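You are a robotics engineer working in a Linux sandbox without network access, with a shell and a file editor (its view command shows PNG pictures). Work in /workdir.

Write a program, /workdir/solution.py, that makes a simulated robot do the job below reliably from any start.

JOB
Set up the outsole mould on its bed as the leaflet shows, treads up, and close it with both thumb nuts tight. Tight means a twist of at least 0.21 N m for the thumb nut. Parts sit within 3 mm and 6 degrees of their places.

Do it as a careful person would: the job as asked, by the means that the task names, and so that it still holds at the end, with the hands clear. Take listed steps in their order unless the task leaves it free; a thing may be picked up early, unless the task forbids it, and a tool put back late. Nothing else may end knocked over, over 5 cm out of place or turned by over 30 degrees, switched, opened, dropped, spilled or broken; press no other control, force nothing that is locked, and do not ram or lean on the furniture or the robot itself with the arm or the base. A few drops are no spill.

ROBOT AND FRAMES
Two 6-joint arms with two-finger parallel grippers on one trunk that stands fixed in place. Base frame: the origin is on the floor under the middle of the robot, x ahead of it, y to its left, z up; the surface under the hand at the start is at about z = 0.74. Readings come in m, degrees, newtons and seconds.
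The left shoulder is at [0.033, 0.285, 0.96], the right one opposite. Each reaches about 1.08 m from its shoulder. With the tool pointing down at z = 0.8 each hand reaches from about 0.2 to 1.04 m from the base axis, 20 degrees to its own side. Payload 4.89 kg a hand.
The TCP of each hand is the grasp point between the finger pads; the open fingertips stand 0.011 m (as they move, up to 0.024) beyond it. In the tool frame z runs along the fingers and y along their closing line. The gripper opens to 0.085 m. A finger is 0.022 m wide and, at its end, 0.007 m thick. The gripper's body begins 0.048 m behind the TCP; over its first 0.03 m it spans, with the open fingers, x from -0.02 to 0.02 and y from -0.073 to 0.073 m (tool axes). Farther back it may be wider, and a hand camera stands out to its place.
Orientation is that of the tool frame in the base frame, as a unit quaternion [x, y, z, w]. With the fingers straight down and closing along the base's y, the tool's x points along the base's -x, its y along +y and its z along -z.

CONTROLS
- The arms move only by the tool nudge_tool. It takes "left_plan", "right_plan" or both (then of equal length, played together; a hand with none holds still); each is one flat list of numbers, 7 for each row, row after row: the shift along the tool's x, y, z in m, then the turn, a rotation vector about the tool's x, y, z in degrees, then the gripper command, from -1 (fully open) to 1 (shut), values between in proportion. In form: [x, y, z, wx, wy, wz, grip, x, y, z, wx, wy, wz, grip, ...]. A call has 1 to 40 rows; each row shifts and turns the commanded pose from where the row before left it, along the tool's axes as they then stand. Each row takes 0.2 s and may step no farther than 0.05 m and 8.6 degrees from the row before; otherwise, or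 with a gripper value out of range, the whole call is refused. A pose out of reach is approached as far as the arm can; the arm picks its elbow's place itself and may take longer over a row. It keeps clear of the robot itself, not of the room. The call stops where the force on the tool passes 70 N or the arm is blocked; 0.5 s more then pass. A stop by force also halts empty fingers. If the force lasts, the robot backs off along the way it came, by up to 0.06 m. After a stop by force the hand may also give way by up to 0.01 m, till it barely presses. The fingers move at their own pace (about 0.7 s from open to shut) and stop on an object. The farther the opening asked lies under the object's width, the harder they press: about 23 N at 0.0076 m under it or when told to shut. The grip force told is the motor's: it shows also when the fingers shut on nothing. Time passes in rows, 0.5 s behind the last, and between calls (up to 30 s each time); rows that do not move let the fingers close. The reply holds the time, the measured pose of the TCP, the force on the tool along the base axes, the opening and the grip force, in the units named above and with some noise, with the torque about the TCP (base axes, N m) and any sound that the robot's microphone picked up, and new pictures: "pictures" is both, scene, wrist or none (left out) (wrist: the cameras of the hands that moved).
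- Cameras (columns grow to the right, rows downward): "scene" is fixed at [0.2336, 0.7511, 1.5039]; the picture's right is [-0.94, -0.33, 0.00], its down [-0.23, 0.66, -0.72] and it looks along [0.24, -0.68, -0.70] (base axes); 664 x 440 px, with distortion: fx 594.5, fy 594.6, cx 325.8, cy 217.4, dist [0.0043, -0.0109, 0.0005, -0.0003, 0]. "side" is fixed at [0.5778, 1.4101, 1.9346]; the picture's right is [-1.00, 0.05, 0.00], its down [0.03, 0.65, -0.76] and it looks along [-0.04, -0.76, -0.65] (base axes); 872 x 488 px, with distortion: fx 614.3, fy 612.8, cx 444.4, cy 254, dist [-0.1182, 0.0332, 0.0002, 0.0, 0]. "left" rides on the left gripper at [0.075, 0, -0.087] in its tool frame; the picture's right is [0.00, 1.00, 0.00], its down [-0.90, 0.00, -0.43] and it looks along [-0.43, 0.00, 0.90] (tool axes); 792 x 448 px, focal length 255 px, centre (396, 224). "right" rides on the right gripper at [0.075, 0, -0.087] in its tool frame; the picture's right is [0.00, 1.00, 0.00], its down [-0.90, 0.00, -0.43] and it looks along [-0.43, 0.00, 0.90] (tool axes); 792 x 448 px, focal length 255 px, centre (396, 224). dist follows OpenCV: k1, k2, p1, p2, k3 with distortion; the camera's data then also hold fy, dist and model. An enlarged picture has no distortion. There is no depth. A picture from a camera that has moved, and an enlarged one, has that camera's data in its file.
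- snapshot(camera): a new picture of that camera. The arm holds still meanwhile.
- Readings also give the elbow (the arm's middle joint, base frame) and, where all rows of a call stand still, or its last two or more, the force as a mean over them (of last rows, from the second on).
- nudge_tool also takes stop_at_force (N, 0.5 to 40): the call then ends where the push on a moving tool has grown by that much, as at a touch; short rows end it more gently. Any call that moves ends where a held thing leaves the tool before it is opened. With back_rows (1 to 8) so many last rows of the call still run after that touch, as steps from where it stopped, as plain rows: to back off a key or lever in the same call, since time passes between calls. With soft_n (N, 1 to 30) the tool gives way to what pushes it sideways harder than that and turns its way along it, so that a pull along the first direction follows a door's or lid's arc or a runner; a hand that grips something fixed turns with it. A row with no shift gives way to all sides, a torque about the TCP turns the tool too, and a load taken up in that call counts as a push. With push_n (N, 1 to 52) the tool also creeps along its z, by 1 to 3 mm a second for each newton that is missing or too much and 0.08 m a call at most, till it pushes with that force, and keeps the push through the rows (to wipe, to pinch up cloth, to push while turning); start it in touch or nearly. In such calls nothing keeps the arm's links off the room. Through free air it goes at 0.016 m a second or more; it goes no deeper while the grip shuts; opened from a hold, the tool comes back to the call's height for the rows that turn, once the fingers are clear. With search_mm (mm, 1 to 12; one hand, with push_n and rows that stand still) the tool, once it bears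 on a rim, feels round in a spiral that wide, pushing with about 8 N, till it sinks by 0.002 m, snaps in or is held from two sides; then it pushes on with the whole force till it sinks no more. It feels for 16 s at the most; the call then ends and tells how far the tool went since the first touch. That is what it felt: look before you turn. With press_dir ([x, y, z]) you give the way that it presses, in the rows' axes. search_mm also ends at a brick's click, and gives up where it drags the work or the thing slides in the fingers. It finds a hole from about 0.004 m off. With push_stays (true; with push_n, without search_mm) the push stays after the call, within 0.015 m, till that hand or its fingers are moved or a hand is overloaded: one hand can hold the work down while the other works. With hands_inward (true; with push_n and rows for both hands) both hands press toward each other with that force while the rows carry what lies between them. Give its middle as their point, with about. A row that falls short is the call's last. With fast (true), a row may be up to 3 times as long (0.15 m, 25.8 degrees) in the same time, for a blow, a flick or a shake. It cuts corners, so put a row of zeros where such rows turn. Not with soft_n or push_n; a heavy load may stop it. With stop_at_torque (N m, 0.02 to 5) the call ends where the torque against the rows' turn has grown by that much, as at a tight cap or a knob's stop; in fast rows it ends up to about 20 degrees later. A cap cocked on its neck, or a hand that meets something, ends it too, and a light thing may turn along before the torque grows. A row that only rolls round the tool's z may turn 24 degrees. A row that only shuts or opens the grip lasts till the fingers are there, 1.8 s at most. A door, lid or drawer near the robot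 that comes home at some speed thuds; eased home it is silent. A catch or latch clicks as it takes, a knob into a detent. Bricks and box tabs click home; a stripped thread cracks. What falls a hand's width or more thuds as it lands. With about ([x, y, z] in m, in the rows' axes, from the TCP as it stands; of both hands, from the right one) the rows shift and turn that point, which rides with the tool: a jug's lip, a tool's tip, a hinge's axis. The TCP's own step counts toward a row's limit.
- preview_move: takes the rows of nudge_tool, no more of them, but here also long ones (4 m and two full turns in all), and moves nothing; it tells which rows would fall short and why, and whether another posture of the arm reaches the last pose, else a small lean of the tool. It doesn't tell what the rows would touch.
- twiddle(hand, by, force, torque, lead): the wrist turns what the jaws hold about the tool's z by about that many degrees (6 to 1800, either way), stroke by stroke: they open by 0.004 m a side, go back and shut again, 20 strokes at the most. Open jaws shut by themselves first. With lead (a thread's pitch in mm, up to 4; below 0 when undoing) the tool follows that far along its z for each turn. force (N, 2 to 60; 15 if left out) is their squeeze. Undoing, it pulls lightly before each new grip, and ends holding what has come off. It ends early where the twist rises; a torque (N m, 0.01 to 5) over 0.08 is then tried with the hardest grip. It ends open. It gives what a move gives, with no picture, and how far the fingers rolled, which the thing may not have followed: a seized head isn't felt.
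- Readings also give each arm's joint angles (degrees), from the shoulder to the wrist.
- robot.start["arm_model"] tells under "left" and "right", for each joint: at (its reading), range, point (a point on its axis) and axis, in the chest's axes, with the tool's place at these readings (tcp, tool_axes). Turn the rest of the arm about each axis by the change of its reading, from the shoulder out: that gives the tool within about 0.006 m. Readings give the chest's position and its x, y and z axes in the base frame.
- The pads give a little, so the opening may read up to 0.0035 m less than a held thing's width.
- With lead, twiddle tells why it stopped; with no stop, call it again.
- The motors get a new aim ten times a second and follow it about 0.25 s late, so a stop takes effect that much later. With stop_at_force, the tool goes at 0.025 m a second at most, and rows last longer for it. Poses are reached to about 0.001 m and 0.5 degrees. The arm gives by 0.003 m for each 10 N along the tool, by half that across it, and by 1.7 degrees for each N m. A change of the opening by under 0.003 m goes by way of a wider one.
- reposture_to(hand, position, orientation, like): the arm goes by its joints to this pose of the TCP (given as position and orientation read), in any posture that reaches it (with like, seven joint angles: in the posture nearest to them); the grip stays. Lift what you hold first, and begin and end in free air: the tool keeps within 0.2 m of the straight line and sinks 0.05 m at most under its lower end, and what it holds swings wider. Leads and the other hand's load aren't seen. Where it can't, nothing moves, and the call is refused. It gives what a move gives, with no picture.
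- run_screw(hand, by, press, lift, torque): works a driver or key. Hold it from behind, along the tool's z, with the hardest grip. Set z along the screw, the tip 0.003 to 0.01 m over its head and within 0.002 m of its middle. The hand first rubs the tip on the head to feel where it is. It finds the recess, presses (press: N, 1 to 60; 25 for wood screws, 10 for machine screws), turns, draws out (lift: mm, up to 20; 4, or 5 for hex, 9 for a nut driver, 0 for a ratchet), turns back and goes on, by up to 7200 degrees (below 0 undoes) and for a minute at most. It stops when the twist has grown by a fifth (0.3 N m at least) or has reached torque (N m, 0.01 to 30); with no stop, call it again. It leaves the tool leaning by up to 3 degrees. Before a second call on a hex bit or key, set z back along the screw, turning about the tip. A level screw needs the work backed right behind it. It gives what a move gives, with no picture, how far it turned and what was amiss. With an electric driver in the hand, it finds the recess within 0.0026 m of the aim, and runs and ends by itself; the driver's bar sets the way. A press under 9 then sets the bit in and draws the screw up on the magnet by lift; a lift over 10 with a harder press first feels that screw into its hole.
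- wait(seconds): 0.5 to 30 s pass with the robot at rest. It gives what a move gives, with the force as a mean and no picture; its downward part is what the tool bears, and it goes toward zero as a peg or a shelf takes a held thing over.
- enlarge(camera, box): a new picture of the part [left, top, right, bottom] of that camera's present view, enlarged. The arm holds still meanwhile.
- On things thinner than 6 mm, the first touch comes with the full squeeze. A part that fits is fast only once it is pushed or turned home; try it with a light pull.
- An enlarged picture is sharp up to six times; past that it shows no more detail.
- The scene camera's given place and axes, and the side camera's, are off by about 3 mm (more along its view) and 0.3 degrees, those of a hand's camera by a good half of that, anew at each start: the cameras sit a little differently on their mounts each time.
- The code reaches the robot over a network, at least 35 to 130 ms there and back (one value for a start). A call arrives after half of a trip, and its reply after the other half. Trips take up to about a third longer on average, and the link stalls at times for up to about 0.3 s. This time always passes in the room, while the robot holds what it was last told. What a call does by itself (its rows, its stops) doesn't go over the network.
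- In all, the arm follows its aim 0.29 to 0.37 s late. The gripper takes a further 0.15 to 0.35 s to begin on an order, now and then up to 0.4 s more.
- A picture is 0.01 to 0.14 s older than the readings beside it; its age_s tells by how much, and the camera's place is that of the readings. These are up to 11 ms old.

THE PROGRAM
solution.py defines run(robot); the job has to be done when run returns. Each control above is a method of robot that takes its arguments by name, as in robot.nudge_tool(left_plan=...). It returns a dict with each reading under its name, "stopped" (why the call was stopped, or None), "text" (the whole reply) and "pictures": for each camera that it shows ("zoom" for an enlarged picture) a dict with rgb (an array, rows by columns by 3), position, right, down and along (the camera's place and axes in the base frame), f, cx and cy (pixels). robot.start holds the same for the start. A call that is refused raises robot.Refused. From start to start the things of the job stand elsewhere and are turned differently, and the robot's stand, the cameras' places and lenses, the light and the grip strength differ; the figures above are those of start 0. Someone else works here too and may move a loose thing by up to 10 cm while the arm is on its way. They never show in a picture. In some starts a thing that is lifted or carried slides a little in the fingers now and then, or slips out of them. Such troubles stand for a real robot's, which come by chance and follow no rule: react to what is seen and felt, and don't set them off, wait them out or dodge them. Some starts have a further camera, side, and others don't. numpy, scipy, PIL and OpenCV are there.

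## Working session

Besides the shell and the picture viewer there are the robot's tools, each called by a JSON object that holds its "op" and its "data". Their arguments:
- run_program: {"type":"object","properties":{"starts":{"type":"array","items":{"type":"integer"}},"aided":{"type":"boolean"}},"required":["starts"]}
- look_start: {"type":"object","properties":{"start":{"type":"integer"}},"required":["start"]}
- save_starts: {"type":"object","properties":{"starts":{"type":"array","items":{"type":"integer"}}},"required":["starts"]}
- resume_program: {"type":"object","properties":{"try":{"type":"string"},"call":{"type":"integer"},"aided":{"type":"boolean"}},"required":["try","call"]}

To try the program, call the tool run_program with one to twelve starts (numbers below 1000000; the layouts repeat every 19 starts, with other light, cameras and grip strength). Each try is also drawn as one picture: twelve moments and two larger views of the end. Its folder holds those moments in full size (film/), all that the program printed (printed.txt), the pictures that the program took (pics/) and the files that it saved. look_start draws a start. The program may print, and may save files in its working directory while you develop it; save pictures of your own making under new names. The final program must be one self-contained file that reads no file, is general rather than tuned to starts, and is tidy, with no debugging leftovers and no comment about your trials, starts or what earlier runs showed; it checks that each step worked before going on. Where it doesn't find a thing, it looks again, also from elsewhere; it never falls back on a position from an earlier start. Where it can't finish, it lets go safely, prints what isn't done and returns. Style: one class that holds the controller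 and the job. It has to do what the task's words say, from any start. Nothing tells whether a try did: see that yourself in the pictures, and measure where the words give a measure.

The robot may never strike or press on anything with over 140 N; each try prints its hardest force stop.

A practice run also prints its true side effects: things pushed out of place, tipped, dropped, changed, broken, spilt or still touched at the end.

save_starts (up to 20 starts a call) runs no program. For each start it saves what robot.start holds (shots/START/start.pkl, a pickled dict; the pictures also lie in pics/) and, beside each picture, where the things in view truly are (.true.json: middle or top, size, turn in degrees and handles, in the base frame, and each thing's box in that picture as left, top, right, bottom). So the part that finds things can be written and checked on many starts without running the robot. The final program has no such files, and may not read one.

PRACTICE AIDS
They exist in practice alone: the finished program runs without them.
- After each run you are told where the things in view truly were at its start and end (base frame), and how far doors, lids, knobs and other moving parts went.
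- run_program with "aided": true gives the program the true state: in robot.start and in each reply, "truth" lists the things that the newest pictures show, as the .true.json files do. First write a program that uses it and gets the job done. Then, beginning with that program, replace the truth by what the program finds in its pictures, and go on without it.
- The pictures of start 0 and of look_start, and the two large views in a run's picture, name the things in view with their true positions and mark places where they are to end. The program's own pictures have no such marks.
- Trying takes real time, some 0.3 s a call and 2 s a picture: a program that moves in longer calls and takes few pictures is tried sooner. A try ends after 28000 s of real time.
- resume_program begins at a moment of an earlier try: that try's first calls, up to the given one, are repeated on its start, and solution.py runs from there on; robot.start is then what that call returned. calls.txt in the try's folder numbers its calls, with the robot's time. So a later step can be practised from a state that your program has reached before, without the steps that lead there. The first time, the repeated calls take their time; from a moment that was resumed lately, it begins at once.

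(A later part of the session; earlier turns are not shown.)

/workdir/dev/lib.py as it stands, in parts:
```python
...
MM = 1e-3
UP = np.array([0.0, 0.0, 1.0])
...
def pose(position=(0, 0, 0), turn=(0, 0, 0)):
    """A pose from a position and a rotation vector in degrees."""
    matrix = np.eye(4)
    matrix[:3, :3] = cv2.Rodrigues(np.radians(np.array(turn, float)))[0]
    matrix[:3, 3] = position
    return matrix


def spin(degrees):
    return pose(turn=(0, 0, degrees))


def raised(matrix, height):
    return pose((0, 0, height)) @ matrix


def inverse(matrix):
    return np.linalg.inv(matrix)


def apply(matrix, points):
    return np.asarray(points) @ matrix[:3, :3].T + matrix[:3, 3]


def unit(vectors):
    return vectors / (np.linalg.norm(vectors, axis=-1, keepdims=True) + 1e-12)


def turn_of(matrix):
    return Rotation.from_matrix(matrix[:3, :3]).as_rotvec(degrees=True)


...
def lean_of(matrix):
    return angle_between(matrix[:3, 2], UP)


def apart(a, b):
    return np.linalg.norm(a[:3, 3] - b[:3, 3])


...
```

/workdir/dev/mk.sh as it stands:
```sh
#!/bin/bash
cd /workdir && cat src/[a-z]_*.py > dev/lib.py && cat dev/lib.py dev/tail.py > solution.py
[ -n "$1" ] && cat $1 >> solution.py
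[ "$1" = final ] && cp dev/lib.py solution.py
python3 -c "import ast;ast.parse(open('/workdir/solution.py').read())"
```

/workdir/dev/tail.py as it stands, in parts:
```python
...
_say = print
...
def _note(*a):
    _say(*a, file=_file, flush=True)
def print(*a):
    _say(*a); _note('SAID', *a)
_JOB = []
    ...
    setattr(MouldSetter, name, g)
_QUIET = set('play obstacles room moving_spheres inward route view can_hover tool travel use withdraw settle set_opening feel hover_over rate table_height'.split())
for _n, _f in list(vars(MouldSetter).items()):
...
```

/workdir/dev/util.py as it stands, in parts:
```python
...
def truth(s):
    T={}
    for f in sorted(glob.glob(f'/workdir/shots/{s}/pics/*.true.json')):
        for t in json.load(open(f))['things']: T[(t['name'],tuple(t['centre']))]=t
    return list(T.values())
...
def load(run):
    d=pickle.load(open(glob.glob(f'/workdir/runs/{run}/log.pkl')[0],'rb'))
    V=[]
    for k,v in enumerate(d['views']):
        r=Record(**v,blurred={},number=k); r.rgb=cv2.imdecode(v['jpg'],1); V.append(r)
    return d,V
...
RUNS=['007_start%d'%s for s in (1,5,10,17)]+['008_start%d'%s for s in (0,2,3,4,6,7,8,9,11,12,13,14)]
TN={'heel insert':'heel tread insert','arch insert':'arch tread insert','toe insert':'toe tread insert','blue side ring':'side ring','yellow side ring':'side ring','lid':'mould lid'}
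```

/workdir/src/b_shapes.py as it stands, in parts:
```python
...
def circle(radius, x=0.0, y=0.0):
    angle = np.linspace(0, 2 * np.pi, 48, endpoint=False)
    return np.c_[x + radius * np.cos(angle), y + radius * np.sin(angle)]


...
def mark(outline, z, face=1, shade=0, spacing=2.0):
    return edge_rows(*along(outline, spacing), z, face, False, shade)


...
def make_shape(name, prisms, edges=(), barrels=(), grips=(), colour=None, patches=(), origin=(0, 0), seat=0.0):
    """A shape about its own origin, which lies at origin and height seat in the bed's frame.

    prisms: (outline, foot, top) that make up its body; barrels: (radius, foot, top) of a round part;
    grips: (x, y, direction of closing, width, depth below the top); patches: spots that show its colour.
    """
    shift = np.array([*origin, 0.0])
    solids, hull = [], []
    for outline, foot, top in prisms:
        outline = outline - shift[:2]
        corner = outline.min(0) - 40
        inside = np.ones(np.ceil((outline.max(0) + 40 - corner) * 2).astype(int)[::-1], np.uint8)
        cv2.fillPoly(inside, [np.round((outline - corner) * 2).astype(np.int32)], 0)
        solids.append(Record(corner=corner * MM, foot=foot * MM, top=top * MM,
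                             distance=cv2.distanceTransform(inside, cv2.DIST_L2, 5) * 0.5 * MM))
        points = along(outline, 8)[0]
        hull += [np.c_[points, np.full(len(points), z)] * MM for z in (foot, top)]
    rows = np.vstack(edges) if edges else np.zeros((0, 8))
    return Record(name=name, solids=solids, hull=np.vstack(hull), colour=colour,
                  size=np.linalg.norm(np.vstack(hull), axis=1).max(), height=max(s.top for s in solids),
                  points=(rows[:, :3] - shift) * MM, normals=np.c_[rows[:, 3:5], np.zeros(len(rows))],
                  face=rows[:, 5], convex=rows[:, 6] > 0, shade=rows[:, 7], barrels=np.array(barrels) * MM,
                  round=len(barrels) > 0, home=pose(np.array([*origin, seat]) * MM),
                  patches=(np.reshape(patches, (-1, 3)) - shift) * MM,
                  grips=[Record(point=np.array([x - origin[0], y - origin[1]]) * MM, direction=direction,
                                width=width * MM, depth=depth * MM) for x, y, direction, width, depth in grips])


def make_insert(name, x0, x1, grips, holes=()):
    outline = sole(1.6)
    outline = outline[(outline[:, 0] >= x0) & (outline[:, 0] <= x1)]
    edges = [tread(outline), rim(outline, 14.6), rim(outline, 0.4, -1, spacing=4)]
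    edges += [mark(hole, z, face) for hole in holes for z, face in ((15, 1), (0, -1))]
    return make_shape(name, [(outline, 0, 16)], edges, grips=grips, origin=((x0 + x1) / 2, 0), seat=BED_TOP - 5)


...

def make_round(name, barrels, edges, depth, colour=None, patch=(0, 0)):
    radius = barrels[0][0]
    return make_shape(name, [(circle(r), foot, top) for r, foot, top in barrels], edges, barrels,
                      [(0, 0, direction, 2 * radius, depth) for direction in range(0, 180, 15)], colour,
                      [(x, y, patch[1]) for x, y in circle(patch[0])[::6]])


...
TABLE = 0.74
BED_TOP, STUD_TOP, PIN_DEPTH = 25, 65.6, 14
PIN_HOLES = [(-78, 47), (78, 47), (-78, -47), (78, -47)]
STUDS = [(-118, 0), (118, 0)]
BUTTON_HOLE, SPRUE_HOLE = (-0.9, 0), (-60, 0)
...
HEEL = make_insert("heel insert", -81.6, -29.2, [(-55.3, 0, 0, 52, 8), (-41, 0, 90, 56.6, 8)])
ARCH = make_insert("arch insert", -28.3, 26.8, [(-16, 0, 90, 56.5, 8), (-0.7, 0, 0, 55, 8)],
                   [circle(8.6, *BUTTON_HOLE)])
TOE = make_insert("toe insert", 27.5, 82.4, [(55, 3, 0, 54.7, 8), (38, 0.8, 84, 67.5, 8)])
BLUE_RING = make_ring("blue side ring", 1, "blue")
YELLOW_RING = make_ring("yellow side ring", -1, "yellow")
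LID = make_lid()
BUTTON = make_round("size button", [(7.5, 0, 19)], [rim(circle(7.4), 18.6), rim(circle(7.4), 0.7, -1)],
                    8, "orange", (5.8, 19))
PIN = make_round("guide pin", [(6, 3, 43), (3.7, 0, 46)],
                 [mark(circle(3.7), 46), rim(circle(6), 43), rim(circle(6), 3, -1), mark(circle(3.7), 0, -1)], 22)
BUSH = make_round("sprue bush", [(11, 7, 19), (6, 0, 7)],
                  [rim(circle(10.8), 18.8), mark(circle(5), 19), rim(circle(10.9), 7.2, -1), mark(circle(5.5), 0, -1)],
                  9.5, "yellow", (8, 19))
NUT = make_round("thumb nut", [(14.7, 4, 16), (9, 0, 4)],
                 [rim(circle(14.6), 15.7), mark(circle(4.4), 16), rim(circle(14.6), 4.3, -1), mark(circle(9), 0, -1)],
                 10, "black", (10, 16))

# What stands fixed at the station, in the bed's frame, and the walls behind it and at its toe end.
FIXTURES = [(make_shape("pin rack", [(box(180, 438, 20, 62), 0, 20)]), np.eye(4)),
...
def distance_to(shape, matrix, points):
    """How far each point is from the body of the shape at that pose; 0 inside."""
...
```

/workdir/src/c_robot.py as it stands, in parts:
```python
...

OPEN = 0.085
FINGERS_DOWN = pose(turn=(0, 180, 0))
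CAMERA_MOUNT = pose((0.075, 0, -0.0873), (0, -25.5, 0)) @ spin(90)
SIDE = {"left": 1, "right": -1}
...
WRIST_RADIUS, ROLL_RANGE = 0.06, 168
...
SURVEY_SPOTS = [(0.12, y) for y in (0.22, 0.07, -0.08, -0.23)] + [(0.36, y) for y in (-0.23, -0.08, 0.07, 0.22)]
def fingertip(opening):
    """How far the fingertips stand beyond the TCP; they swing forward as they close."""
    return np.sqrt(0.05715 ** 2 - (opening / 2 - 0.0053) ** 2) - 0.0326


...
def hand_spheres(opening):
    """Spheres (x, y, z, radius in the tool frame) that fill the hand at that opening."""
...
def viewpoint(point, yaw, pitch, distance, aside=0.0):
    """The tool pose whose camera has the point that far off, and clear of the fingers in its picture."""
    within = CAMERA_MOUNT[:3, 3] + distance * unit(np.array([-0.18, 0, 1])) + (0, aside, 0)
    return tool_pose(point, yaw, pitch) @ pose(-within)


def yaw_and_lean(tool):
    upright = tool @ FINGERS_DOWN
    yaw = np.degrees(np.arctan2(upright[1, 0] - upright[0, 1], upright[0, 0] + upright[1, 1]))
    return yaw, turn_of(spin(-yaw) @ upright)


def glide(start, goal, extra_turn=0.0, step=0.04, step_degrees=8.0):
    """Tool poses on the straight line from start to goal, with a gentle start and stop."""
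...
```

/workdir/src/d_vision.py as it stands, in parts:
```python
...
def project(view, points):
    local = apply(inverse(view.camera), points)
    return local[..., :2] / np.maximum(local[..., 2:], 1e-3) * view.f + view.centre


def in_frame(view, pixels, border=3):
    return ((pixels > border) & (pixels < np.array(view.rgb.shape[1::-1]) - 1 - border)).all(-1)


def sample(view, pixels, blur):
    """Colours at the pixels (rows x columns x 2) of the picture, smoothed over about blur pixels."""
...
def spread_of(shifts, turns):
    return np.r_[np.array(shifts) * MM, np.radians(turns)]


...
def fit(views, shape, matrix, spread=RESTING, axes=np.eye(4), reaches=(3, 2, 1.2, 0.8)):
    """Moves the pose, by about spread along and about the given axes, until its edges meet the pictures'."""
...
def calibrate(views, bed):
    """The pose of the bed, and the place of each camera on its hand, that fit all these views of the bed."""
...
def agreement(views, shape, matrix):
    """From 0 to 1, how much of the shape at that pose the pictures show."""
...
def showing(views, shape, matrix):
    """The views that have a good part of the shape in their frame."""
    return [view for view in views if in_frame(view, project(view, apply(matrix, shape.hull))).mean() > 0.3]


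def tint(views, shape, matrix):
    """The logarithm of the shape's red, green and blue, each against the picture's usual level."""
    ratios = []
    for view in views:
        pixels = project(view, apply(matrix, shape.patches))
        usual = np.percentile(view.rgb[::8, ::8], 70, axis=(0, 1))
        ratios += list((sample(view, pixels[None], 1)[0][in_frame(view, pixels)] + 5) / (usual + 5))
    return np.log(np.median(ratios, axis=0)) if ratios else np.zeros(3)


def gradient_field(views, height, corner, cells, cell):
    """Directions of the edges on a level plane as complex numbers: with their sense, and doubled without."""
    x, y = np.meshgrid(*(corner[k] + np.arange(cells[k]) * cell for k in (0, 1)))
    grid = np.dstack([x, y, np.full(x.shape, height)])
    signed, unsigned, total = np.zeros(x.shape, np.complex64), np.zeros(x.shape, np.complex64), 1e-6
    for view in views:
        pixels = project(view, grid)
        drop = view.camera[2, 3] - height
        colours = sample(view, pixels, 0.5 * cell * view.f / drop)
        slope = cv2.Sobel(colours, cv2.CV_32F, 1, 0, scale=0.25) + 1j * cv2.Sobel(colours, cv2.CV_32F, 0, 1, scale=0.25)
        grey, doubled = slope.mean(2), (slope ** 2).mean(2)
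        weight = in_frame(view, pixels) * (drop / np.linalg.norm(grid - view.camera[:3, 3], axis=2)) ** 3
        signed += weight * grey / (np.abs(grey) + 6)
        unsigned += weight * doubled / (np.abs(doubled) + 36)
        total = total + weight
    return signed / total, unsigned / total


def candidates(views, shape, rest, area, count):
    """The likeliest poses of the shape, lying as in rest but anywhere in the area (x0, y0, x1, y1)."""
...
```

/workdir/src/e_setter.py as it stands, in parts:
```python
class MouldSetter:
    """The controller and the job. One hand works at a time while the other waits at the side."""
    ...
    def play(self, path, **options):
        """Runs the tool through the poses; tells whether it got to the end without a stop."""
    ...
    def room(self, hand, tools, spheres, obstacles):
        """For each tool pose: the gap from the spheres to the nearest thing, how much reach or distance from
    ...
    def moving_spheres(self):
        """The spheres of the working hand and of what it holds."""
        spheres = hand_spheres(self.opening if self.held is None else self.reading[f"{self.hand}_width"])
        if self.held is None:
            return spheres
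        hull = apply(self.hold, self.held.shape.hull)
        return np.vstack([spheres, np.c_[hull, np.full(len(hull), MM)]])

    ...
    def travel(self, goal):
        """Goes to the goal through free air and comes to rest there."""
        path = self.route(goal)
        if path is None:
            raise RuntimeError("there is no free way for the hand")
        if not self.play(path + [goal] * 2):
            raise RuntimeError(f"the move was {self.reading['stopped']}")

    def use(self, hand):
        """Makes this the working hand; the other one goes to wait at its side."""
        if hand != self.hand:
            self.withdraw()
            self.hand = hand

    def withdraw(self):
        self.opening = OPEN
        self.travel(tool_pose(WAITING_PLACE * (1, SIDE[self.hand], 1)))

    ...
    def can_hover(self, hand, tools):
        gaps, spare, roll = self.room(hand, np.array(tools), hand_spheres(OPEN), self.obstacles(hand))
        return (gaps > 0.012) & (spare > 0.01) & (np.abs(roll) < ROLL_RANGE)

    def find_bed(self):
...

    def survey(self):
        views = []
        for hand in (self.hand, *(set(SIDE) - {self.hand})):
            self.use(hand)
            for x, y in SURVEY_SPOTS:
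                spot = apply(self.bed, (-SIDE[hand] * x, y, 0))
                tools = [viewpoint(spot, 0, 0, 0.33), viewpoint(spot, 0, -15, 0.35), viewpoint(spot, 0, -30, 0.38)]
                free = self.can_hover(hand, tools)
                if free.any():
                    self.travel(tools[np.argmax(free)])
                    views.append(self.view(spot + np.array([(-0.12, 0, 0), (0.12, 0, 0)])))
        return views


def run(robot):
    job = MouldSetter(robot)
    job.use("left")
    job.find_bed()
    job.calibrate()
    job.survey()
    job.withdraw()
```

```bash
cd /workdir && python3 - <<'E'
s=open('src/b_shapes.py').read()
# grips in three dimensions, colours for all parts
s=s.replace('''                  grips=[Record(point=np.array([x - origin[0], y - origin[1]]) * MM, direction=direction,
                                width=width * MM, depth=depth * MM) for x, y, direction, width, depth in grips])''',
'''                  grips=[Record(point=(np.array([x, y, top - depth / 2]) - shift) * MM, bite=depth / 2 * MM,
                                closing=spin(direction)[:3, 0], width=width * MM)
                         for x, y, direction, width, depth in grips])''')
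s=s.replace("    rows = np.vstack(edges) if edges else np.zeros((0, 8))\n","    rows, top = np.vstack(edges) if edges else np.zeros((0, 8)), max(prism[2] for prism in prisms)\n")
s=s.replace("height=max(s.top for s in solids),","height=top * MM,")
s=s.replace('''    return make_shape(name, [(outline, 0, 16)], edges, grips=grips, origin=((x0 + x1) / 2, 0), seat=BED_TOP - 5)''',
'''    return make_shape(name, [(outline, 0, 16)], edges, grips=grips, colour="steel", origin=((x0 + x1) / 2, 0),
                      patches=[(x, y, 15) for x, y in circle(15, (x0 + x1) / 2)[::3]], seat=BED_TOP - 5)''')
s=s.replace("colour=None, patch=(0, 0)):","colour, patch):")
s=s.replace("mark(circle(3.7), 0, -1)], 22)","mark(circle(3.7), 0, -1)],\n                 22, \"steel\", (2, 46))")
s=s.replace('''# What stands fixed''','''# Bounds on a colour's tint: its lightness, red against green and red against blue.
COLOURS = {"steel": ((-1.3, -0.25, -0.6), (9, 0.2, 0.35)), "black": ((-9, -0.3, -0.6), (-0.55, 0.25, 0.3)),
           "blue": ((-9, -9, -9), (9, 0, -0.25)), "yellow": ((-9, -0.2, 0.15), (9, 0.37, 9)),
           "orange": ((-9, 0.3, 0.3), (9, 9, 9))}


def make_seat(shape, at=(0, 0), height=0, entry=0, drop=0, on=None):
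    """A part's place, on the bed or on another part. Entry is how far above it the part first engages; drop is
    the last of the way, which the fingers cannot follow."""
    return Record(shape=shape, pose=pose(np.array([*at, height]) * MM) @ shape.home, entry=entry * MM,
                  drop=drop * MM, on=on)


# The steps of the leaflet, in its order.
SEATS = ([make_seat(HEEL, entry=5), make_seat(TOE, entry=5), make_seat(ARCH, entry=16),
          make_seat(BUTTON, BUTTON_HOLE, BED_TOP - 5, entry=16, drop=7, on=ARCH)]
         + [make_seat(PIN, at, BED_TOP - PIN_DEPTH, entry=PIN_DEPTH) for at in PIN_HOLES]
         + [make_seat(ring, entry=46 - PIN_DEPTH) for ring in (BLUE_RING, YELLOW_RING)]
         + [make_seat(LID, entry=21), make_seat(BUSH, SPRUE_HOLE, BED_TOP + 20, entry=7, on=LID)]
         + [make_seat(NUT, at, BED_TOP + 27, entry=STUD_TOP - BED_TOP - 27) for at in STUDS])

# What stands fixed''')
open('src/b_shapes.py','w').write(s)

s=open('src/d_vision.py').read()
a=s.index('def tint('); b=s.index('def gradient_field(')
s=s[:a]+'''def has_colour(views, shape, matrix):
    """Whether the shape's colour shows at that pose, judged against each picture's usual level."""
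    ratios = []
    for view in views:
        pixels = project(view, apply(matrix, shape.patches))
        usual = np.percentile(view.rgb[::8, ::8], 70, axis=(0, 1))
        ratios += list((sample(view, pixels[None], 1)[0][in_frame(view, pixels)] + 5) / (usual + 5))
    if not ratios:
        return False
    red, green, blue = np.log(np.median(ratios, axis=0))
    tint, (low, high) = np.array([(red + green + blue) / 3, red - green, red - blue]), COLOURS[shape.colour]
    return bool((tint > low).all() and (tint < high).all())


'''+s[b:]
open('src/d_vision.py','w').write(s)

s=open('src/c_robot.py').read()
s=s.replace('''def yaw_and_lean(''','''def grasps(shape, matrix):
    """Ways to grip the shape where it lies: the tool's pose, the width gripped and how unwelcome the way is."""
    grips = [(grip, matrix[:3, :3] @ grip.closing, 0.4 * rank * (not shape.round))
             for rank, grip in enumerate(shape.grips)]
    if shape.round and 10 < lean_of(matrix) < 170:
        grips = [(shape.grips[0], unit(np.cross(UP, matrix[:3, 2])), 0)]
    floor = apply(matrix, shape.hull)[:, 2].min() + 1.5 * MM
    for (grip, closing, cost), sense, pitch in product(grips, (1, -1), (0, 15, -15, 30, -30, 45, -45)):
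        if abs(closing[2]) < 0.6:
            across = unit(np.cross(UP, sense * closing))
            tool = pose(apply(matrix, grip.point))
            tool[:3, :3] = np.c_[across, sense * closing, np.cross(across, sense * closing)]
            tool = tool @ pose(turn=(0, pitch, 0)) @ pose((0, 0, grip.bite - fingertip(grip.width)))
            lowest = lowest_point(tool, hand_spheres(grip.width))
            yield raised(tool, max(0, floor - lowest)), grip.width, cost + (abs(pitch) / 15) ** 1.5


def lowest_point(tool, spheres):
    return (apply(tool, spheres[:, :3])[:, 2] - spheres[:, 3]).min()


def equivalents(shape, matrix):
    """All poses in which the shape fills the same place."""
    poses = [matrix @ spin(angle) for angle in (range(0, 360, 15) if shape.round else [0])]
    return poses + [at @ pose((0, 0, shape.height), (180, 0, 0)) for at in poses if shape is PIN]


def yaw_and_lean(''',1)
open('src/c_robot.py','w').write(s)

s=open('src/e_setter.py').read()
a=s.index('    def survey(self):')
s=s[:a]+'''    def survey(self):
        """Looks over the whole table and finds all loose parts anew."""
        views = []
        for hand in (self.hand, *(set(SIDE) - {self.hand})):
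            self.use(hand)
            for x, y in SURVEY_SPOTS:
                views += self.overview(apply(self.bed, (-SIDE[hand] * x, y, 0)))
        self.parts = [part for part in self.parts if part.seat is not None]
        x, y = self.bed[:2, 3]
        self.identify(views, (x - 0.37, y - 0.58, x + 0.37, y + 0.53))

    def overview(self, spot):
        """A picture of the table round the spot, if the hand can get there."""
        tools = [viewpoint(spot, 0, 0, 0.33), viewpoint(spot, 0, -15, 0.35), viewpoint(spot, 0, -30, 0.38)]
        free = self.can_hover(self.hand, tools)
        if not free.any():
            return []
        self.travel(tools[np.argmax(free)])
        return [self.view(spot + np.array([(-0.12, 0, 0), (0.12, 0, 0)]))]

    def missing(self):
        """The shapes of the parts whose places are not known, each as often as it is missing."""
        shapes = [seat.shape for seat in SEATS]
        for part in self.parts:
            shapes.pop([shape is part.shape for shape in shapes].index(True))
        return shapes

    def is_vacant(self, shape, matrix):
        core = apply(matrix, [(0, 0, shape.height / 2)] if shape.round else shape.patches * (1, 1, 0.5))
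        return all(distance_to(other, at, core).mean() > MM for other, at in self.obstacles(self.hand))

    def identify(self, views, area):
        """Finds the missing parts in the views: first upright on the table, then lying."""
        for tipped in (False, True):
            pool = []
            for shape in {shape.name: shape for shape in self.missing()}.values():
                if tipped and not shape.round:
                    continue
                rest = pose((0, 0, TABLE + shape.barrels[0][0]), (90, 0, 0)) if tipped else pose((0, 0, TABLE))
                for guess in candidates(views, shape, rest, area, 80 if shape.round else 10):
                    near = showing(views, shape, guess)
                    if near and self.is_vacant(shape, guess):
                        found = fit(near, shape, guess)
                        if tipped or has_colour(near, shape, found):
                            pool.append((agreement(near, shape, found), Record(shape=shape, pose=found, seat=None)))
            for score, part in sorted(pool, key=lambda entry: -entry[0]):
                wanted = any(shape is part.shape for shape in self.missing())
                if score > 0.5 and wanted and self.is_vacant(part.shape, part.pose):
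                    self.parts.append(part)

    # ------------------------------------------------------------ planning

    def hover(self, tool, spheres):
        """The tool pose raised until the spheres pass over all that lies on the table."""
        tops = [apply(part.pose, part.shape.hull)[:, 2].max() for part in self.parts if part is not self.held]
        return raised(tool, max(TABLE + STUD_TOP * MM, *tops) + 0.018 - lowest_point(tool, spheres))

    def rate(self, hand, tools, openings, obstacles):
        """How unwelcome each tool pose is for work with the fingers between those openings; inf if impossible."""
        tools = np.array(tools)
        spheres = np.vstack([hand_spheres(opening) for opening in openings])
        gaps, spare, roll = self.room(hand, tools, spheres, obstacles)
        spare = np.minimum(spare, self.room(hand, raised(tools, 0.1), spheres[:1], [])[1])
        cost = np.maximum(0, 1 - gaps / 0.01) * 3 + np.maximum(0, 1 - spare / 0.06) + np.abs(roll) / 400
        clear = np.array([lowest_point(tool, spheres) for tool in tools]) > TABLE + 0.5 * MM
        return np.where(clear & (gaps > 0.8 * MM) & (spare > 0.004) & (np.abs(roll) < ROLL_RANGE), cost, np.inf)

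    def picks(self, part):
        """The possible grasps of the part, the best first."""
        options, obstacles = [], self.obstacles(self.hand, part)
        ways = list(grasps(part.shape, part.pose))
        for hand, width, slack in product(SIDE, {way[1] for way in ways}, (0.016, 0.008)):
            tools, _, costs = zip(*(way for way in ways if way[1] == width))
            opening = min(OPEN, width + slack)
            costs = costs + self.rate(hand, tools, (width, opening), self.obstacles(hand, part))
            options += [Record(hand=hand, tool=tool, width=width, opening=opening, hold=inverse(tool) @ part.pose,
                               cost=cost + 0.3 * (hand != self.hand) + 0.008 / slack)
                        for tool, cost in zip(tools, costs) if cost < np.inf]
        return sorted(options, key=lambda option: option.cost)

    def placing(self, part, grasp, target, upright=False):
        """The best of the part's poses at the target for that grasp, and how unwelcome it is."""
        poses = equivalents(part.shape, target)
        tools = [at @ inverse(grasp.hold) for at in poses]
        leans = np.array([180 - lean_of(tool) for tool in tools])
        costs = self.rate(grasp.hand, tools, (grasp.width, grasp.width + RELEASE), self.obstacles(grasp.hand, part))
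        costs = np.where(leans < (4 if upright else 62), costs + leans / 15, np.inf)
        return poses[np.argmin(costs)], costs.min()

    def target(self, seat):
        """Where the seat is, going by the part that it is in, if any."""
        base = next((part.pose @ inverse(part.shape.home) for part in self.parts if part.shape is seat.on), self.bed)
        return base @ seat.pose

    def direct_plan(self, part, seat):
        """The best grasp that both picks the part up and sets it in the seat, or None."""
        best, target = None, raised(self.target(seat), seat.drop)
        for grasp in self.picks(part):
            if best is not None and grasp.cost >= best.cost - 1:
                break
            grasp.goal, cost = self.placing(part, grasp, target, upright=seat.shape is NUT)
            grasp.cost += cost
            if grasp.cost < (np.inf if best is None else best.cost):
                best = grasp
        return best

    def free_spots(self, part):
        """Upright poses for the part on clear table, the nearest to it first."""
        grid = np.array(list(product(np.arange(-0.4, 0.41, 0.04), np.arange(-0.28, 0.13, 0.04), [0.0])))
        spots = sorted(apply(self.bed, grid), key=lambda spot: np.linalg.norm(spot - part.pose[:3, 3]))
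        obstacles = self.obstacles(self.hand, part)
        for spot, yaw in product(spots, [0] if part.shape.round else range(0, 360, 30)):
            matrix = pose((*spot[:2], TABLE), (0, 0, yaw))
            points = apply(matrix, np.vstack([part.shape.hull[::2], np.zeros(3)]))
            if all(distance_to(shape, at, points).min() > 0.04 for shape, at in obstacles):
                yield matrix

    def relay_plan(self, part, seat):
        """A grasp that takes the part to a free spot from where it can be set in the seat, or None."""
        grasps_here, lying = self.picks(part), part.pose
        for spot in self.free_spots(part) if grasps_here else []:
            for grasp in grasps_here[:12]:
                grasp.goal, cost = self.placing(part, grasp, spot)
                if cost < 5:
                    part.pose = spot
                    onward = self.direct_plan(part, seat)
                    part.pose = lying
                    if onward is not None and onward.cost < 6:
                        return grasp
                    break
        return None

    # ------------------------------------------------------------ handling

    def settle(self, goal):
        """Corrects what the arm fell short by."""
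        for _ in range(3):
            if apart(self.tool, goal) < 0.3 * MM and np.linalg.norm(turn_of(inverse(goal) @ self.tool)) < 0.2:
                break
            self.play([goal] * 2)

    def feel(self, goal, force, step=0.005):
        """Moves slowly toward the goal; tells whether it got there without a touch."""
        return self.play(glide(self.tool, goal, step=step, step_degrees=2) + [goal], stop_at_force=force)

    def set_opening(self, opening):
        self.opening = opening
        self.play([self.tool] * 2)

    def rise(self):
        """Lifts the hand, and what it holds, straight up into free air."""
        goal = self.hover(self.tool, self.moving_spheres())
        if goal[2, 3] > self.tool[2, 3] + MM:
            self.play(glide(self.tool, goal, step=0.012) + [goal] * 2)

    def look_at(self, part):
        return self.view(apply(part.pose, part.shape.hull), margin=0.012)

    def pick(self, part, grasp):
        self.use(grasp.hand)
        self.opening = grasp.opening
        self.travel(self.hover(grasp.tool, hand_spheres(grasp.opening)))
        views = [self.look_at(part)]
        seen = fit(views, part.shape, part.pose)
        score = agreement(views, part.shape, seen)
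        print("seen", score, apart(seen, part.pose))
        if score < 0.4:
            self.parts = [other for other in self.parts if other is not part]
            raise RuntimeError(f"the {part.shape.name} is no longer where it was")
        part.pose = seen
        tool = part.pose @ inverse(grasp.hold)
        if not self.feel(tool, 4):
            raise RuntimeError("the fingers met something on the way down")
        self.settle(tool)
        self.set_opening(0)
        if abs(self.reading[f"{self.hand}_width"] - grasp.width + 0.001) > 0.004:
            raise RuntimeError(f"the {part.shape.name} is not between the fingers")
        self.held, self.hold = part, inverse(self.tool) @ part.pose
        self.rise()
        self.check_hold()

    def check_hold(self):
        """Measures how the held part sits in the fingers."""
        part = self.held
        part.pose = self.tool @ self.hold
        views = [self.look_at(part)]
        tool = views[0].tool
        seen = fit(views, part.shape, tool @ self.hold, spread_of((0.5, 0.5, 0.3), (0.3, 0.5, 0.5)), tool)
        print("hold", agreement(views, part.shape, seen), (inverse(tool) @ seen)[:3, 3] / MM - self.hold[:3, 3] / MM,
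              turn_of(inverse(tool) @ seen @ inverse(self.hold)))
        self.hold = inverse(tool) @ seen

    def put(self, goal, entry, force):
        """Carries the held part to the goal and lowers it; gives how far above the goal it came to rest."""
        self.travel(self.hover(goal @ inverse(self.hold), self.moving_spheres()))
        self.check_hold()
        tool = goal @ inverse(self.hold)
        if self.feel(raised(tool, entry + 0.003), 4):
            self.settle(raised(tool, entry + 0.003))
            self.feel(raised(tool, -0.003 if force else 0), force or 4, step=0.002)
        return (self.tool @ self.hold)[2, 3] - goal[2, 3]

    def release(self):
        self.held.pose = self.tool @ self.hold
        self.held = None
        self.set_opening(min(OPEN, self.reading[f"{self.hand}_width"] + RELEASE))
        self.rise()

    def tighten(self):
        for _ in range(5):
            self.reading = self.robot.twiddle(hand=self.hand, by=1800, force=15, torque=0.3, lead=1.25)
            if self.reading["stopped"]:
                break

    def inspect(self, part, target):
        """Measures the part near the target from two sides; tells whether it sits there."""
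        views, centre = [], apply(target, (0, 0, part.shape.height))
        yaw = yaw_and_lean(self.tool)[0]
        self.opening = OPEN
        for aside in (-0.06, 0.06):
            self.travel(viewpoint(centre, yaw, 0, 0.2, aside))
            views.append(self.view(apply(target, part.shape.hull)))
        part.pose = fit(views, part.shape, target, spread_of((2, 2, 2), (2, 2, 2)))
        error = inverse(target) @ part.pose
        print("seat", part.shape.name, agreement(views, part.shape, part.pose), error[:3, 3] / MM, turn_of(error))
        return True

    # ------------------------------------------------------------ the job

    def set_part(self, seat):
        for _ in range(4):
            loose = [part for part in self.parts if part.shape is seat.shape and part.seat is None]
            if not loose:
                self.survey()
                continue
            plans = [(part, self.direct_plan(part, seat)) for part in loose]
            part, grasp = min(plans, key=lambda plan: np.inf if plan[1] is None else plan[1].cost)
            if grasp is None:
                grasp = self.relay_plan(part, seat)
                self.pick(part, grasp)
                print("down", self.put(grasp.goal, 0, 3))
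                self.release()
                continue
            self.pick(part, grasp)
            short = self.put(raised(grasp.goal, seat.entry if seat.shape is NUT else 0), 0 if seat.shape is NUT else seat.entry - seat.drop, 0 if seat.drop else 8)
            print("put", seat.shape.name, short / MM)
            if seat.shape is NUT:
                self.tighten()
            self.release()
            if self.inspect(part, self.target(seat)):
                part.seat = seat
                return

    def run(self):
        self.use("left")
        self.find_bed()
        self.calibrate()
        self.survey()
        for seat in SEATS:
            self.set_part(seat)
        self.withdraw()


def run(robot):
    MouldSetter(robot).run()
'''
open('src/e_setter.py','w').write(s)
s=open('src/c_robot.py').read()
s=s.replace("OPEN = 0.085\n","OPEN, RELEASE = 0.085, 0.01\n")
open('src/c_robot.py','w').write(s)
s=open('dev/tail.py').read()
s=s.replace("hover_over rate table_height","hover rate missing is_vacant placing target picks free_spots look_at overview")
s=s.replace("    _say(*a); _note('SAID', *a)","    _note('SAID', *a)")
open('dev/tail.py','w').write(s)
E
dev/mk.sh; cd dev; cat > t7.py <<'E'
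from util import *
import sys
class R:
    Refused=Exception
    start=pickle.load(open('/workdir/shots/0/start.pkl','rb'))
out={}
for r in RUNS[int(sys.argv[1])::2]:
    d,V=load(r); S=[v for v in V if 'survey' in v.by]; tr=truth(int(r.split('start')[1]))
    j=MouldSetter(R); j.bed=d['bed']; x,y=j.bed[:2,3]; t=time.time()
    j.identify(S,(x-0.37,y-0.58,x+0.37,y+0.53))
    errs=[min(np.linalg.norm(apply(p.pose,(0,0,p.shape.height/2))[:2]-q['centre'][:2]) for q in tr if q['name']==TN.get(p.shape.name,p.shape.name))*1e3 for p in j.parts]
    print(r,round(time.time()-t),len(j.parts),[s.name for s in j.missing()],np.round(max(errs),1),flush=True)
    pickle.dump((j.bed,[(p.shape.name,p.pose) for p in j.parts]),open(f'lay_{r}.pkl','wb'))
E
(python3 t7.py 0 & python3 t7.py 1; wait)
```

```text
007_start5 37 14 [] 1.1
007_start1 37 14 [] 0.9
007_start10 38 14 [] 1.2
007_start17 44 14 [] 383.3
008_start0 43 14 [] 0.9
008_start2 44 14 [] 0.9
008_start3 44 14 [] 1.0
008_start4 42 14 [] 1.1
008_start6 43 14 [] 1.3
008_start7 42 14 [] 1.5
008_start8 41 14 [] 0.8
008_start9 41 14 [] 0.8
008_start11 41 14 [] 1.0
008_start12 40 14 [] 1.2
008_start13 39 14 [] 1.1
008_start14 39 14 [] 0.9
```

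```bash
cd /workdir/dev; cat >> util.py <<'E'
SH={s.shape.name:s.shape for s in SEATS}
class R0:
    Refused=Exception
    start=pickle.load(open('/workdir/shots/0/start.pkl','rb'))
E
cat > t8.py <<'E'
from util import *
d,V=load('007_start17'); S=[v for v in V if 'survey' in v.by]
bed,parts=pickle.load(open('lay_007_start17.pkl','rb'))
j=MouldSetter(R0); j.bed=bed; j.parts=[Record(shape=SH[n],pose=p,seat=None) for n,p in parts]
for p in j.parts:
    if p.shape is PIN: print(p.pose[:3,3],lean_of(p.pose),agreement(showing(S,PIN,p.pose),PIN,p.pose))
j.parts=j.parts[:-1]
x,y=bed[:2,3]
for rest in (pose((0,0,TABLE)),pose((0,0,TABLE+0.006),(90,0,0))):
  for k,g in enumerate(candidates(S,PIN,rest,(x-0.37,y-0.58,x+0.37,y+0.53),300)):
    near=showing(S,PIN,g)
    if near and j.is_vacant(PIN,g):
        f=fit(near,PIN,g); a=agreement(near,PIN,f)
        if a>0.4: print(k,round(a,2),apply(f,(0,0,.023)).round(3).tolist(),round(lean_of(f)),len(near),has_colour(near,PIN,f))
E
python3 t8.py; cat > t9.py <<'E'
from util import *
import sys
for r in RUNS[int(sys.argv[1])::2]:
    bed,parts=pickle.load(open(f'lay_{r}.pkl','rb'))
    j=MouldSetter(R0); j.bed=bed; j.parts=[Record(shape=SH[n],pose=p,seat=None) for n,p in parts]
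    out=[]; t=time.time()
    for seat in SEATS:
      for _ in range(2):
        loose=[p for p in j.parts if p.shape is seat.shape and p.seat is None]
        part,g=min([(p,j.direct_plan(p,seat)) for p in loose],key=lambda q: np.inf if q[1] is None else q[1].cost)
        tag=''
        if g is None:
            g=j.relay_plan(part,seat); tag='RELAY'
            if g is None: out.append(seat.shape.name[:5]+' FAIL'); part.pose=j.target(seat); part.seat=seat; break
        out.append('%s%s %s%.1f%s'%(tag,seat.shape.name[:5],g.hand[0],g.cost,'/%d'%round(180-lean_of(g.tool)) if lean_of(g.tool)<175 else ''))
        j.hand=g.hand
        if tag: part.pose=g.goal; continue
        part.pose=j.target(seat); part.seat=seat; break
    print(r,round(time.time()-t),'; '.join(out),flush=True)
E
(python3 t9.py 0 & python3 t9.py 1; wait)
```

```text
[ 0.67 -0.22  0.74] 0.00023200032279788974 0.7569721115537849
[ 0.39 -0.03  0.74] 0.00011763501379530422 0.7515151515151515
[ 0.7  -0.54  0.74] 0.00012094390043774644 0.6867469879518072
[0.54 0.34 0.75] 89.99999818912121 0.5344827586206896
1 0.59 [0.543, 0.305, 0.763] 0 1 False
90 0.44 [0.676, -0.215, 0.763] 0 4 True
164 0.4 [0.311, -0.281, 0.763] 0 2 True
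167 0.42 [0.798, -0.45, 0.763] 0 1 False
182 0.46 [0.803, -0.453, 0.763] 0 1 False
7 0.49 [0.466, -0.074, 0.746] 90 4 True
11 0.51 [0.471, -0.072, 0.746] 90 4 True
13 0.53 [0.519, 0.336, 0.746] 90 1 True
17 0.49 [0.467, -0.073, 0.746] 90 4 True
31 0.45 [0.765, 0.163, 0.746] 90 2 True
35 0.44 [0.298, -0.28, 0.746] 90 2 True
39 0.43 [0.767, 0.162, 0.746] 90 2 True
54 0.45 [0.298, -0.28, 0.746] 90 2 True
92 0.41 [0.767, 0.162, 0.746] 90 2 True
139 0.43 [0.299, -0.282, 0.746] 90 2 True
148 0.41 [0.299, -0.289, 0.746] 90 2 True
209 0.54 [0.642, -0.427, 0.746] 90 2 True
227 0.55 [0.643, -0.419, 0.746] 90 2 True
263 0.46 [0.643, -0.334, 0.746] 90 2 True
007_start5 3 heel  r3.1; toe i r2.7; arch  r6.5/15; size  r3.1; guide r0.6; guide r0.7; guide r2.3; guide r2.8; blue  r3.5; yello l4.0; lid l0.8; sprue r3.1; thumb r1.8; thumb r1.8
007_start17 3 heel  r3.0; toe i r2.9; arch  r5.5/15; size  r3.5; guide r0.6; guide r0.7; guide r6.6/30; guide FAIL; blue  r3.4; yello l3.8; lid l0.9; sprue l2.8; thumb l1.8; thumb r2.1
008_start2 3 heel  r3.3; toe i r3.8; arch  r6.0/15; size  r3.0; guide r0.6; guide r0.7; guide r0.7; guide r1.5; blue  l3.8; yello l3.5; lid l0.9; sprue r3.1; thumb r1.8; thumb r1.8
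007_start1 10 heel  r3.2; toe i r3.1; arch  r3.1; RELAYsize  r1.9/15; size  r3.9; guide l0.9; guide r1.4; guide r2.3; guide r5.9/15; blue  l4.1; yello l3.4; lid l3.8/15; RELAYsprue r4.0/30; sprue r3.3; thumb r3.5; RELAYthumb r2.0/15; thumb r2.5
007_start10 4 heel  r3.1; RELAYtoe i r4.8/30; toe i r3.4; arch  r3.1; size  r3.7; guide r0.6; guide r0.7; guide r0.8; guide r0.9; blue  r3.5; yello r3.5; lid l1.1; sprue l3.0; thumb r2.1; thumb r4.5
008_start0 4 heel  r2.9; toe i r3.7; arch  r3.0; size  r3.0; guide r0.6; guide r0.7; guide r1.2; guide r3.4; blue  r3.7; yello r3.5; lid l1.3; sprue l2.8; thumb r2.1; thumb r1.8
008_start4 8 heel  r3.2; toe i r3.3; arch  r3.0; size  r3.7; guide r3.1/15; guide r0.7; guide r1.2; guide r6.6/30; blue  l4.1; yello l3.5; lid l5.8/30; sprue l3.2; thumb r3.7; RELAYthumb r3.9/30; thumb r2.6
008_start3 5 heel  r2.8; toe i r3.1; arch  r3.0; size  r3.0; guide r0.6; guide r0.7; guide r3.5/15; guide r4.1/15; blue  l3.8; yello l3.5; lid l1.0; sprue l2.8; thumb l1.8; RELAYthumb r4.1/30; thumb r2.4
008_start6 3 heel  r7.5/15; toe i r3.1; arch  r3.0; size  r4.2; guide r0.6; guide r2.1; guide r0.7; guide r3.0; blue  l3.9; yello l3.5; lid l1.0; sprue r3.1; thumb r1.8; thumb l4.2
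008_start7 8 heel  r2.9; toe i r6.1; arch  r3.1; RELAYsize  r1.8/15; size  r3.7; guide l0.9; guide r1.0; guide r0.6; guide r1.5; blue  l4.1; yello l3.6; lid l4.0/15; RELAYsprue r1.8/15; sprue r3.2; thumb l2.1; thumb r2.3
008_start8 4 heel  r6.3/15; RELAYtoe i r4.8/30; toe i r3.5; arch  r4.3; size  r3.0; guide r0.6; guide r0.7; guide r0.7; guide r0.6; blue  l3.8; yello l3.3; lid l1.0; sprue l2.8; thumb l1.8; thumb r2.1
008_start9 5 heel  r2.8; toe i r2.8; arch  r3.1; size  r3.1; guide r0.6; guide r0.7; guide r0.7; guide r1.1; blue  l3.8; yello l3.4; lid l1.8; sprue l2.8; thumb r2.1; RELAYthumb r2.6/15; thumb r2.5
008_start11 4 heel  r3.1; toe i r3.7; arch  r6.0/15; size  r3.0; guide r0.6; guide r0.7; guide r0.7; guide r2.0; blue  l3.8; yello l3.5; lid l0.7; sprue l2.8; thumb l1.8; thumb l3.1
008_start12 4 RELAYheel  r4.3/30; heel  r3.6; toe i r3.4; arch  r2.9; size  r3.3; guide r0.6; guide r0.7; guide r1.0; guide r2.5; blue  r3.8; yello l3.8; lid l0.8; sprue r3.1; thumb l2.1; thumb r2.5
008_start13 6 heel  r2.8; RELAYtoe i r5.0/30; toe i r3.0; arch  r6.6/15; size  r3.0; guide r0.6; guide r0.7; guide r0.7; guide r0.9; blue  l3.7; yello l3.4; lid l1.2; sprue r3.1; thumb r1.8; RELAYthumb r3.8/30; thumb r2.6
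008_start14 6 heel  r3.4; toe i r3.5; arch  r2.9; size  r3.0; guide r0.6; guide r0.7; guide r1.0; guide r6.0/15; blue  l3.8; yello l3.5; lid l0.9; RELAYsprue r3.9/30; sprue r3.3; thumb r1.8; thumb r2.9
```

{"op": "run_program", "data": {"starts": [0,2], "aided": true}}

```text
start 0: the program ran to its end; ended at 986 s after 380 calls; force stops 0; side effects: none; picture: runs/009_start0/film.png
truly, at the start (base frame, m): heel tread insert middle [0.383, -0.089, 0.748], turned -128.0 degrees; arch tread insert middle [0.529, -0.299, 0.748], turned -95.0 degrees; toe tread insert middle [0.374, -0.45, 0.748], turned -14.0 degrees; size button middle [0.719, -0.097, 0.75], turned 171.0 degrees; guide pin middle [0.484, -0.039, 0.763], turned 42.0 degrees; guide pin middle [0.665, -0.321, 0.763], turned 28.0 degrees; guide pin middle [0.68, -0.379, 0.763], turned 44.0 degrees; guide pin middle [0.734, -0.25, 0.763], turned -146.0 degrees; side ring middle [0.352, 0.132, 0.75], turned 139.0 degrees; side ring middle [0.59, 0.26, 0.75], turned -120.0 degrees; mould lid middle [0.789, 0.319, 0.757], turned 103.0 degrees; sprue bush middle [0.418, -0.199, 0.749], turned 7.0 degrees; thumb nut middle [0.682, -0.191, 0.748], turned -12.0 degrees; thumb nut middle [0.448, -0.265, 0.748], turned 47.0 degrees; trial outsole middle [0.866, -0.389, 0.744], turned -4.0 degrees; leaflet middle [0.879, -0.07, 0.873], turned -90.0 degrees
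truly, at the end (base frame, m): heel tread insert middle [0.57, 0.056, 0.767], turned -90.0 degrees; arch tread insert middle [0.571, 0.002, 0.767], turned -90.0 degrees; toe tread insert middle [0.571, -0.055, 0.767], turned -90.0 degrees; size button middle [0.57, 0.002, 0.769], turned -167.0 degrees; guide pin middle [0.523, -0.078, 0.776], turned 75.0 degrees; guide pin middle [0.617, 0.078, 0.776], turned 56.0 degrees; guide pin middle [0.523, 0.078, 0.776], turned 59.0 degrees; guide pin middle [0.617, -0.077, 0.776], turned -172.0 degrees; side ring middle [0.539, 0.0, 0.776], turned -90.0 degrees; side ring middle [0.601, 0.001, 0.775], turned -90.0 degrees; mould lid middle [0.571, 0.001, 0.802], turned -90.0 degrees; sprue bush middle [0.571, 0.061, 0.795], turned 33.0 degrees; thumb nut middle [0.57, 0.118, 0.8], turned 90.0 degrees; thumb nut middle [0.57, -0.118, 0.802], turned 179.0 degrees; heel pod middle [0.495, 0.58, 0.747], turned -90.0 degrees; light module middle [0.565, 0.565, 0.747], turned -82.0 degrees

start 2: the program ran to its end; ended at 483 s after 252 calls; force stops 0; side effects: none; picture: runs/009_start2/film.png
truly, at the start (base frame, m): heel tread insert middle [0.755, -0.278, 0.748], turned -148.0 degrees; arch tread insert middle [0.746, -0.452, 0.748], turned -103.0 degrees; toe tread insert middle [0.518, -0.415, 0.748], turned 153.0 degrees; size button middle [0.612, -0.308, 0.75], turned -113.0 degrees; guide pin middle [0.527, -0.135, 0.763], turned -7.0 degrees; guide pin middle [0.487, -0.009, 0.763], turned -175.0 degrees; guide pin middle [0.524, 0.05, 0.763], turned -49.0 degrees; guide pin middle [0.502, -0.196, 0.763], turned -165.0 degrees; side ring middle [0.407, 0.287, 0.75], turned -98.0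 degrees; side ring middle [0.761, 0.198, 0.75], turned -91.0 degrees; mould lid middle [0.908, 0.353, 0.757], turned 76.0 degrees; sprue bush middle [0.754, -0.17, 0.749], turned 76.0 degrees; thumb nut middle [0.543, -0.334, 0.748], turned -7.0 degrees; thumb nut middle [0.405, -0.091, 0.748], turned -39.0 degrees; trial outsole middle [0.916, -0.389, 0.744], turned -4.0 degrees
truly, at the end (base frame, m): heel tread insert middle [0.621, 0.056, 0.767], turned -90.0 degrees; arch tread insert middle [0.62, 0.002, 0.767], turned -90.0 degrees; toe tread insert middle [0.621, -0.055, 0.767], turned -90.0 degrees; size button middle [0.62, 0.002, 0.769], turned -76.0 degrees; guide pin middle [0.573, -0.078, 0.776], turned 9.0 degrees; guide pin middle [0.667, 0.078, 0.776], turned -178.0 degrees; guide pin middle [0.573, 0.078, 0.776], turned -48.0 degrees; guide pin middle [0.667, -0.078, 0.776], turned 151.0 degrees; side ring middle [0.407, 0.287, 0.75], turned -98.0 degrees; side ring middle [0.723, 0.122, 0.75], turned -81.0 degrees; mould lid middle [0.908, 0.353, 0.757], turned 76.0 degrees; sprue bush middle [0.754, -0.17, 0.749], turned 76.0 degrees; thumb nut middle [0.543, -0.334, 0.748], turned -7.0 degrees; thumb nut middle [0.405, -0.091, 0.748], turned -39.0 degrees; leaflet middle [0.92, -0.072, 0.873], turned -92.0 degrees
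 seat.shape is NUT else 0), 0 if seat.shape is NUT else seat.entry - seat.drop, 0 if seat.drop else 8)
  File "solution.py", line 1089, in g
    r = f(self, *a, **k)
  File "solution.py", line 958, in put
    self.travel(self.hover(goal @ inverse(self.hold), self.moving_spheres()))
    ~~~~~~~~~~~^^^^^^^^^^^^^^^^^^^^^^^^^^^^^^^^^^^^^^^^^^^^^^^^^^^^^^^^^^^^^^
  File "solution.py", line 699, in travel
    raise RuntimeError(f"the move was {self.reading['stopped']}")
RuntimeError: the move was stopped in row 10 (left hand): the held thing left the tool; the commanded pose is now the measured one
```

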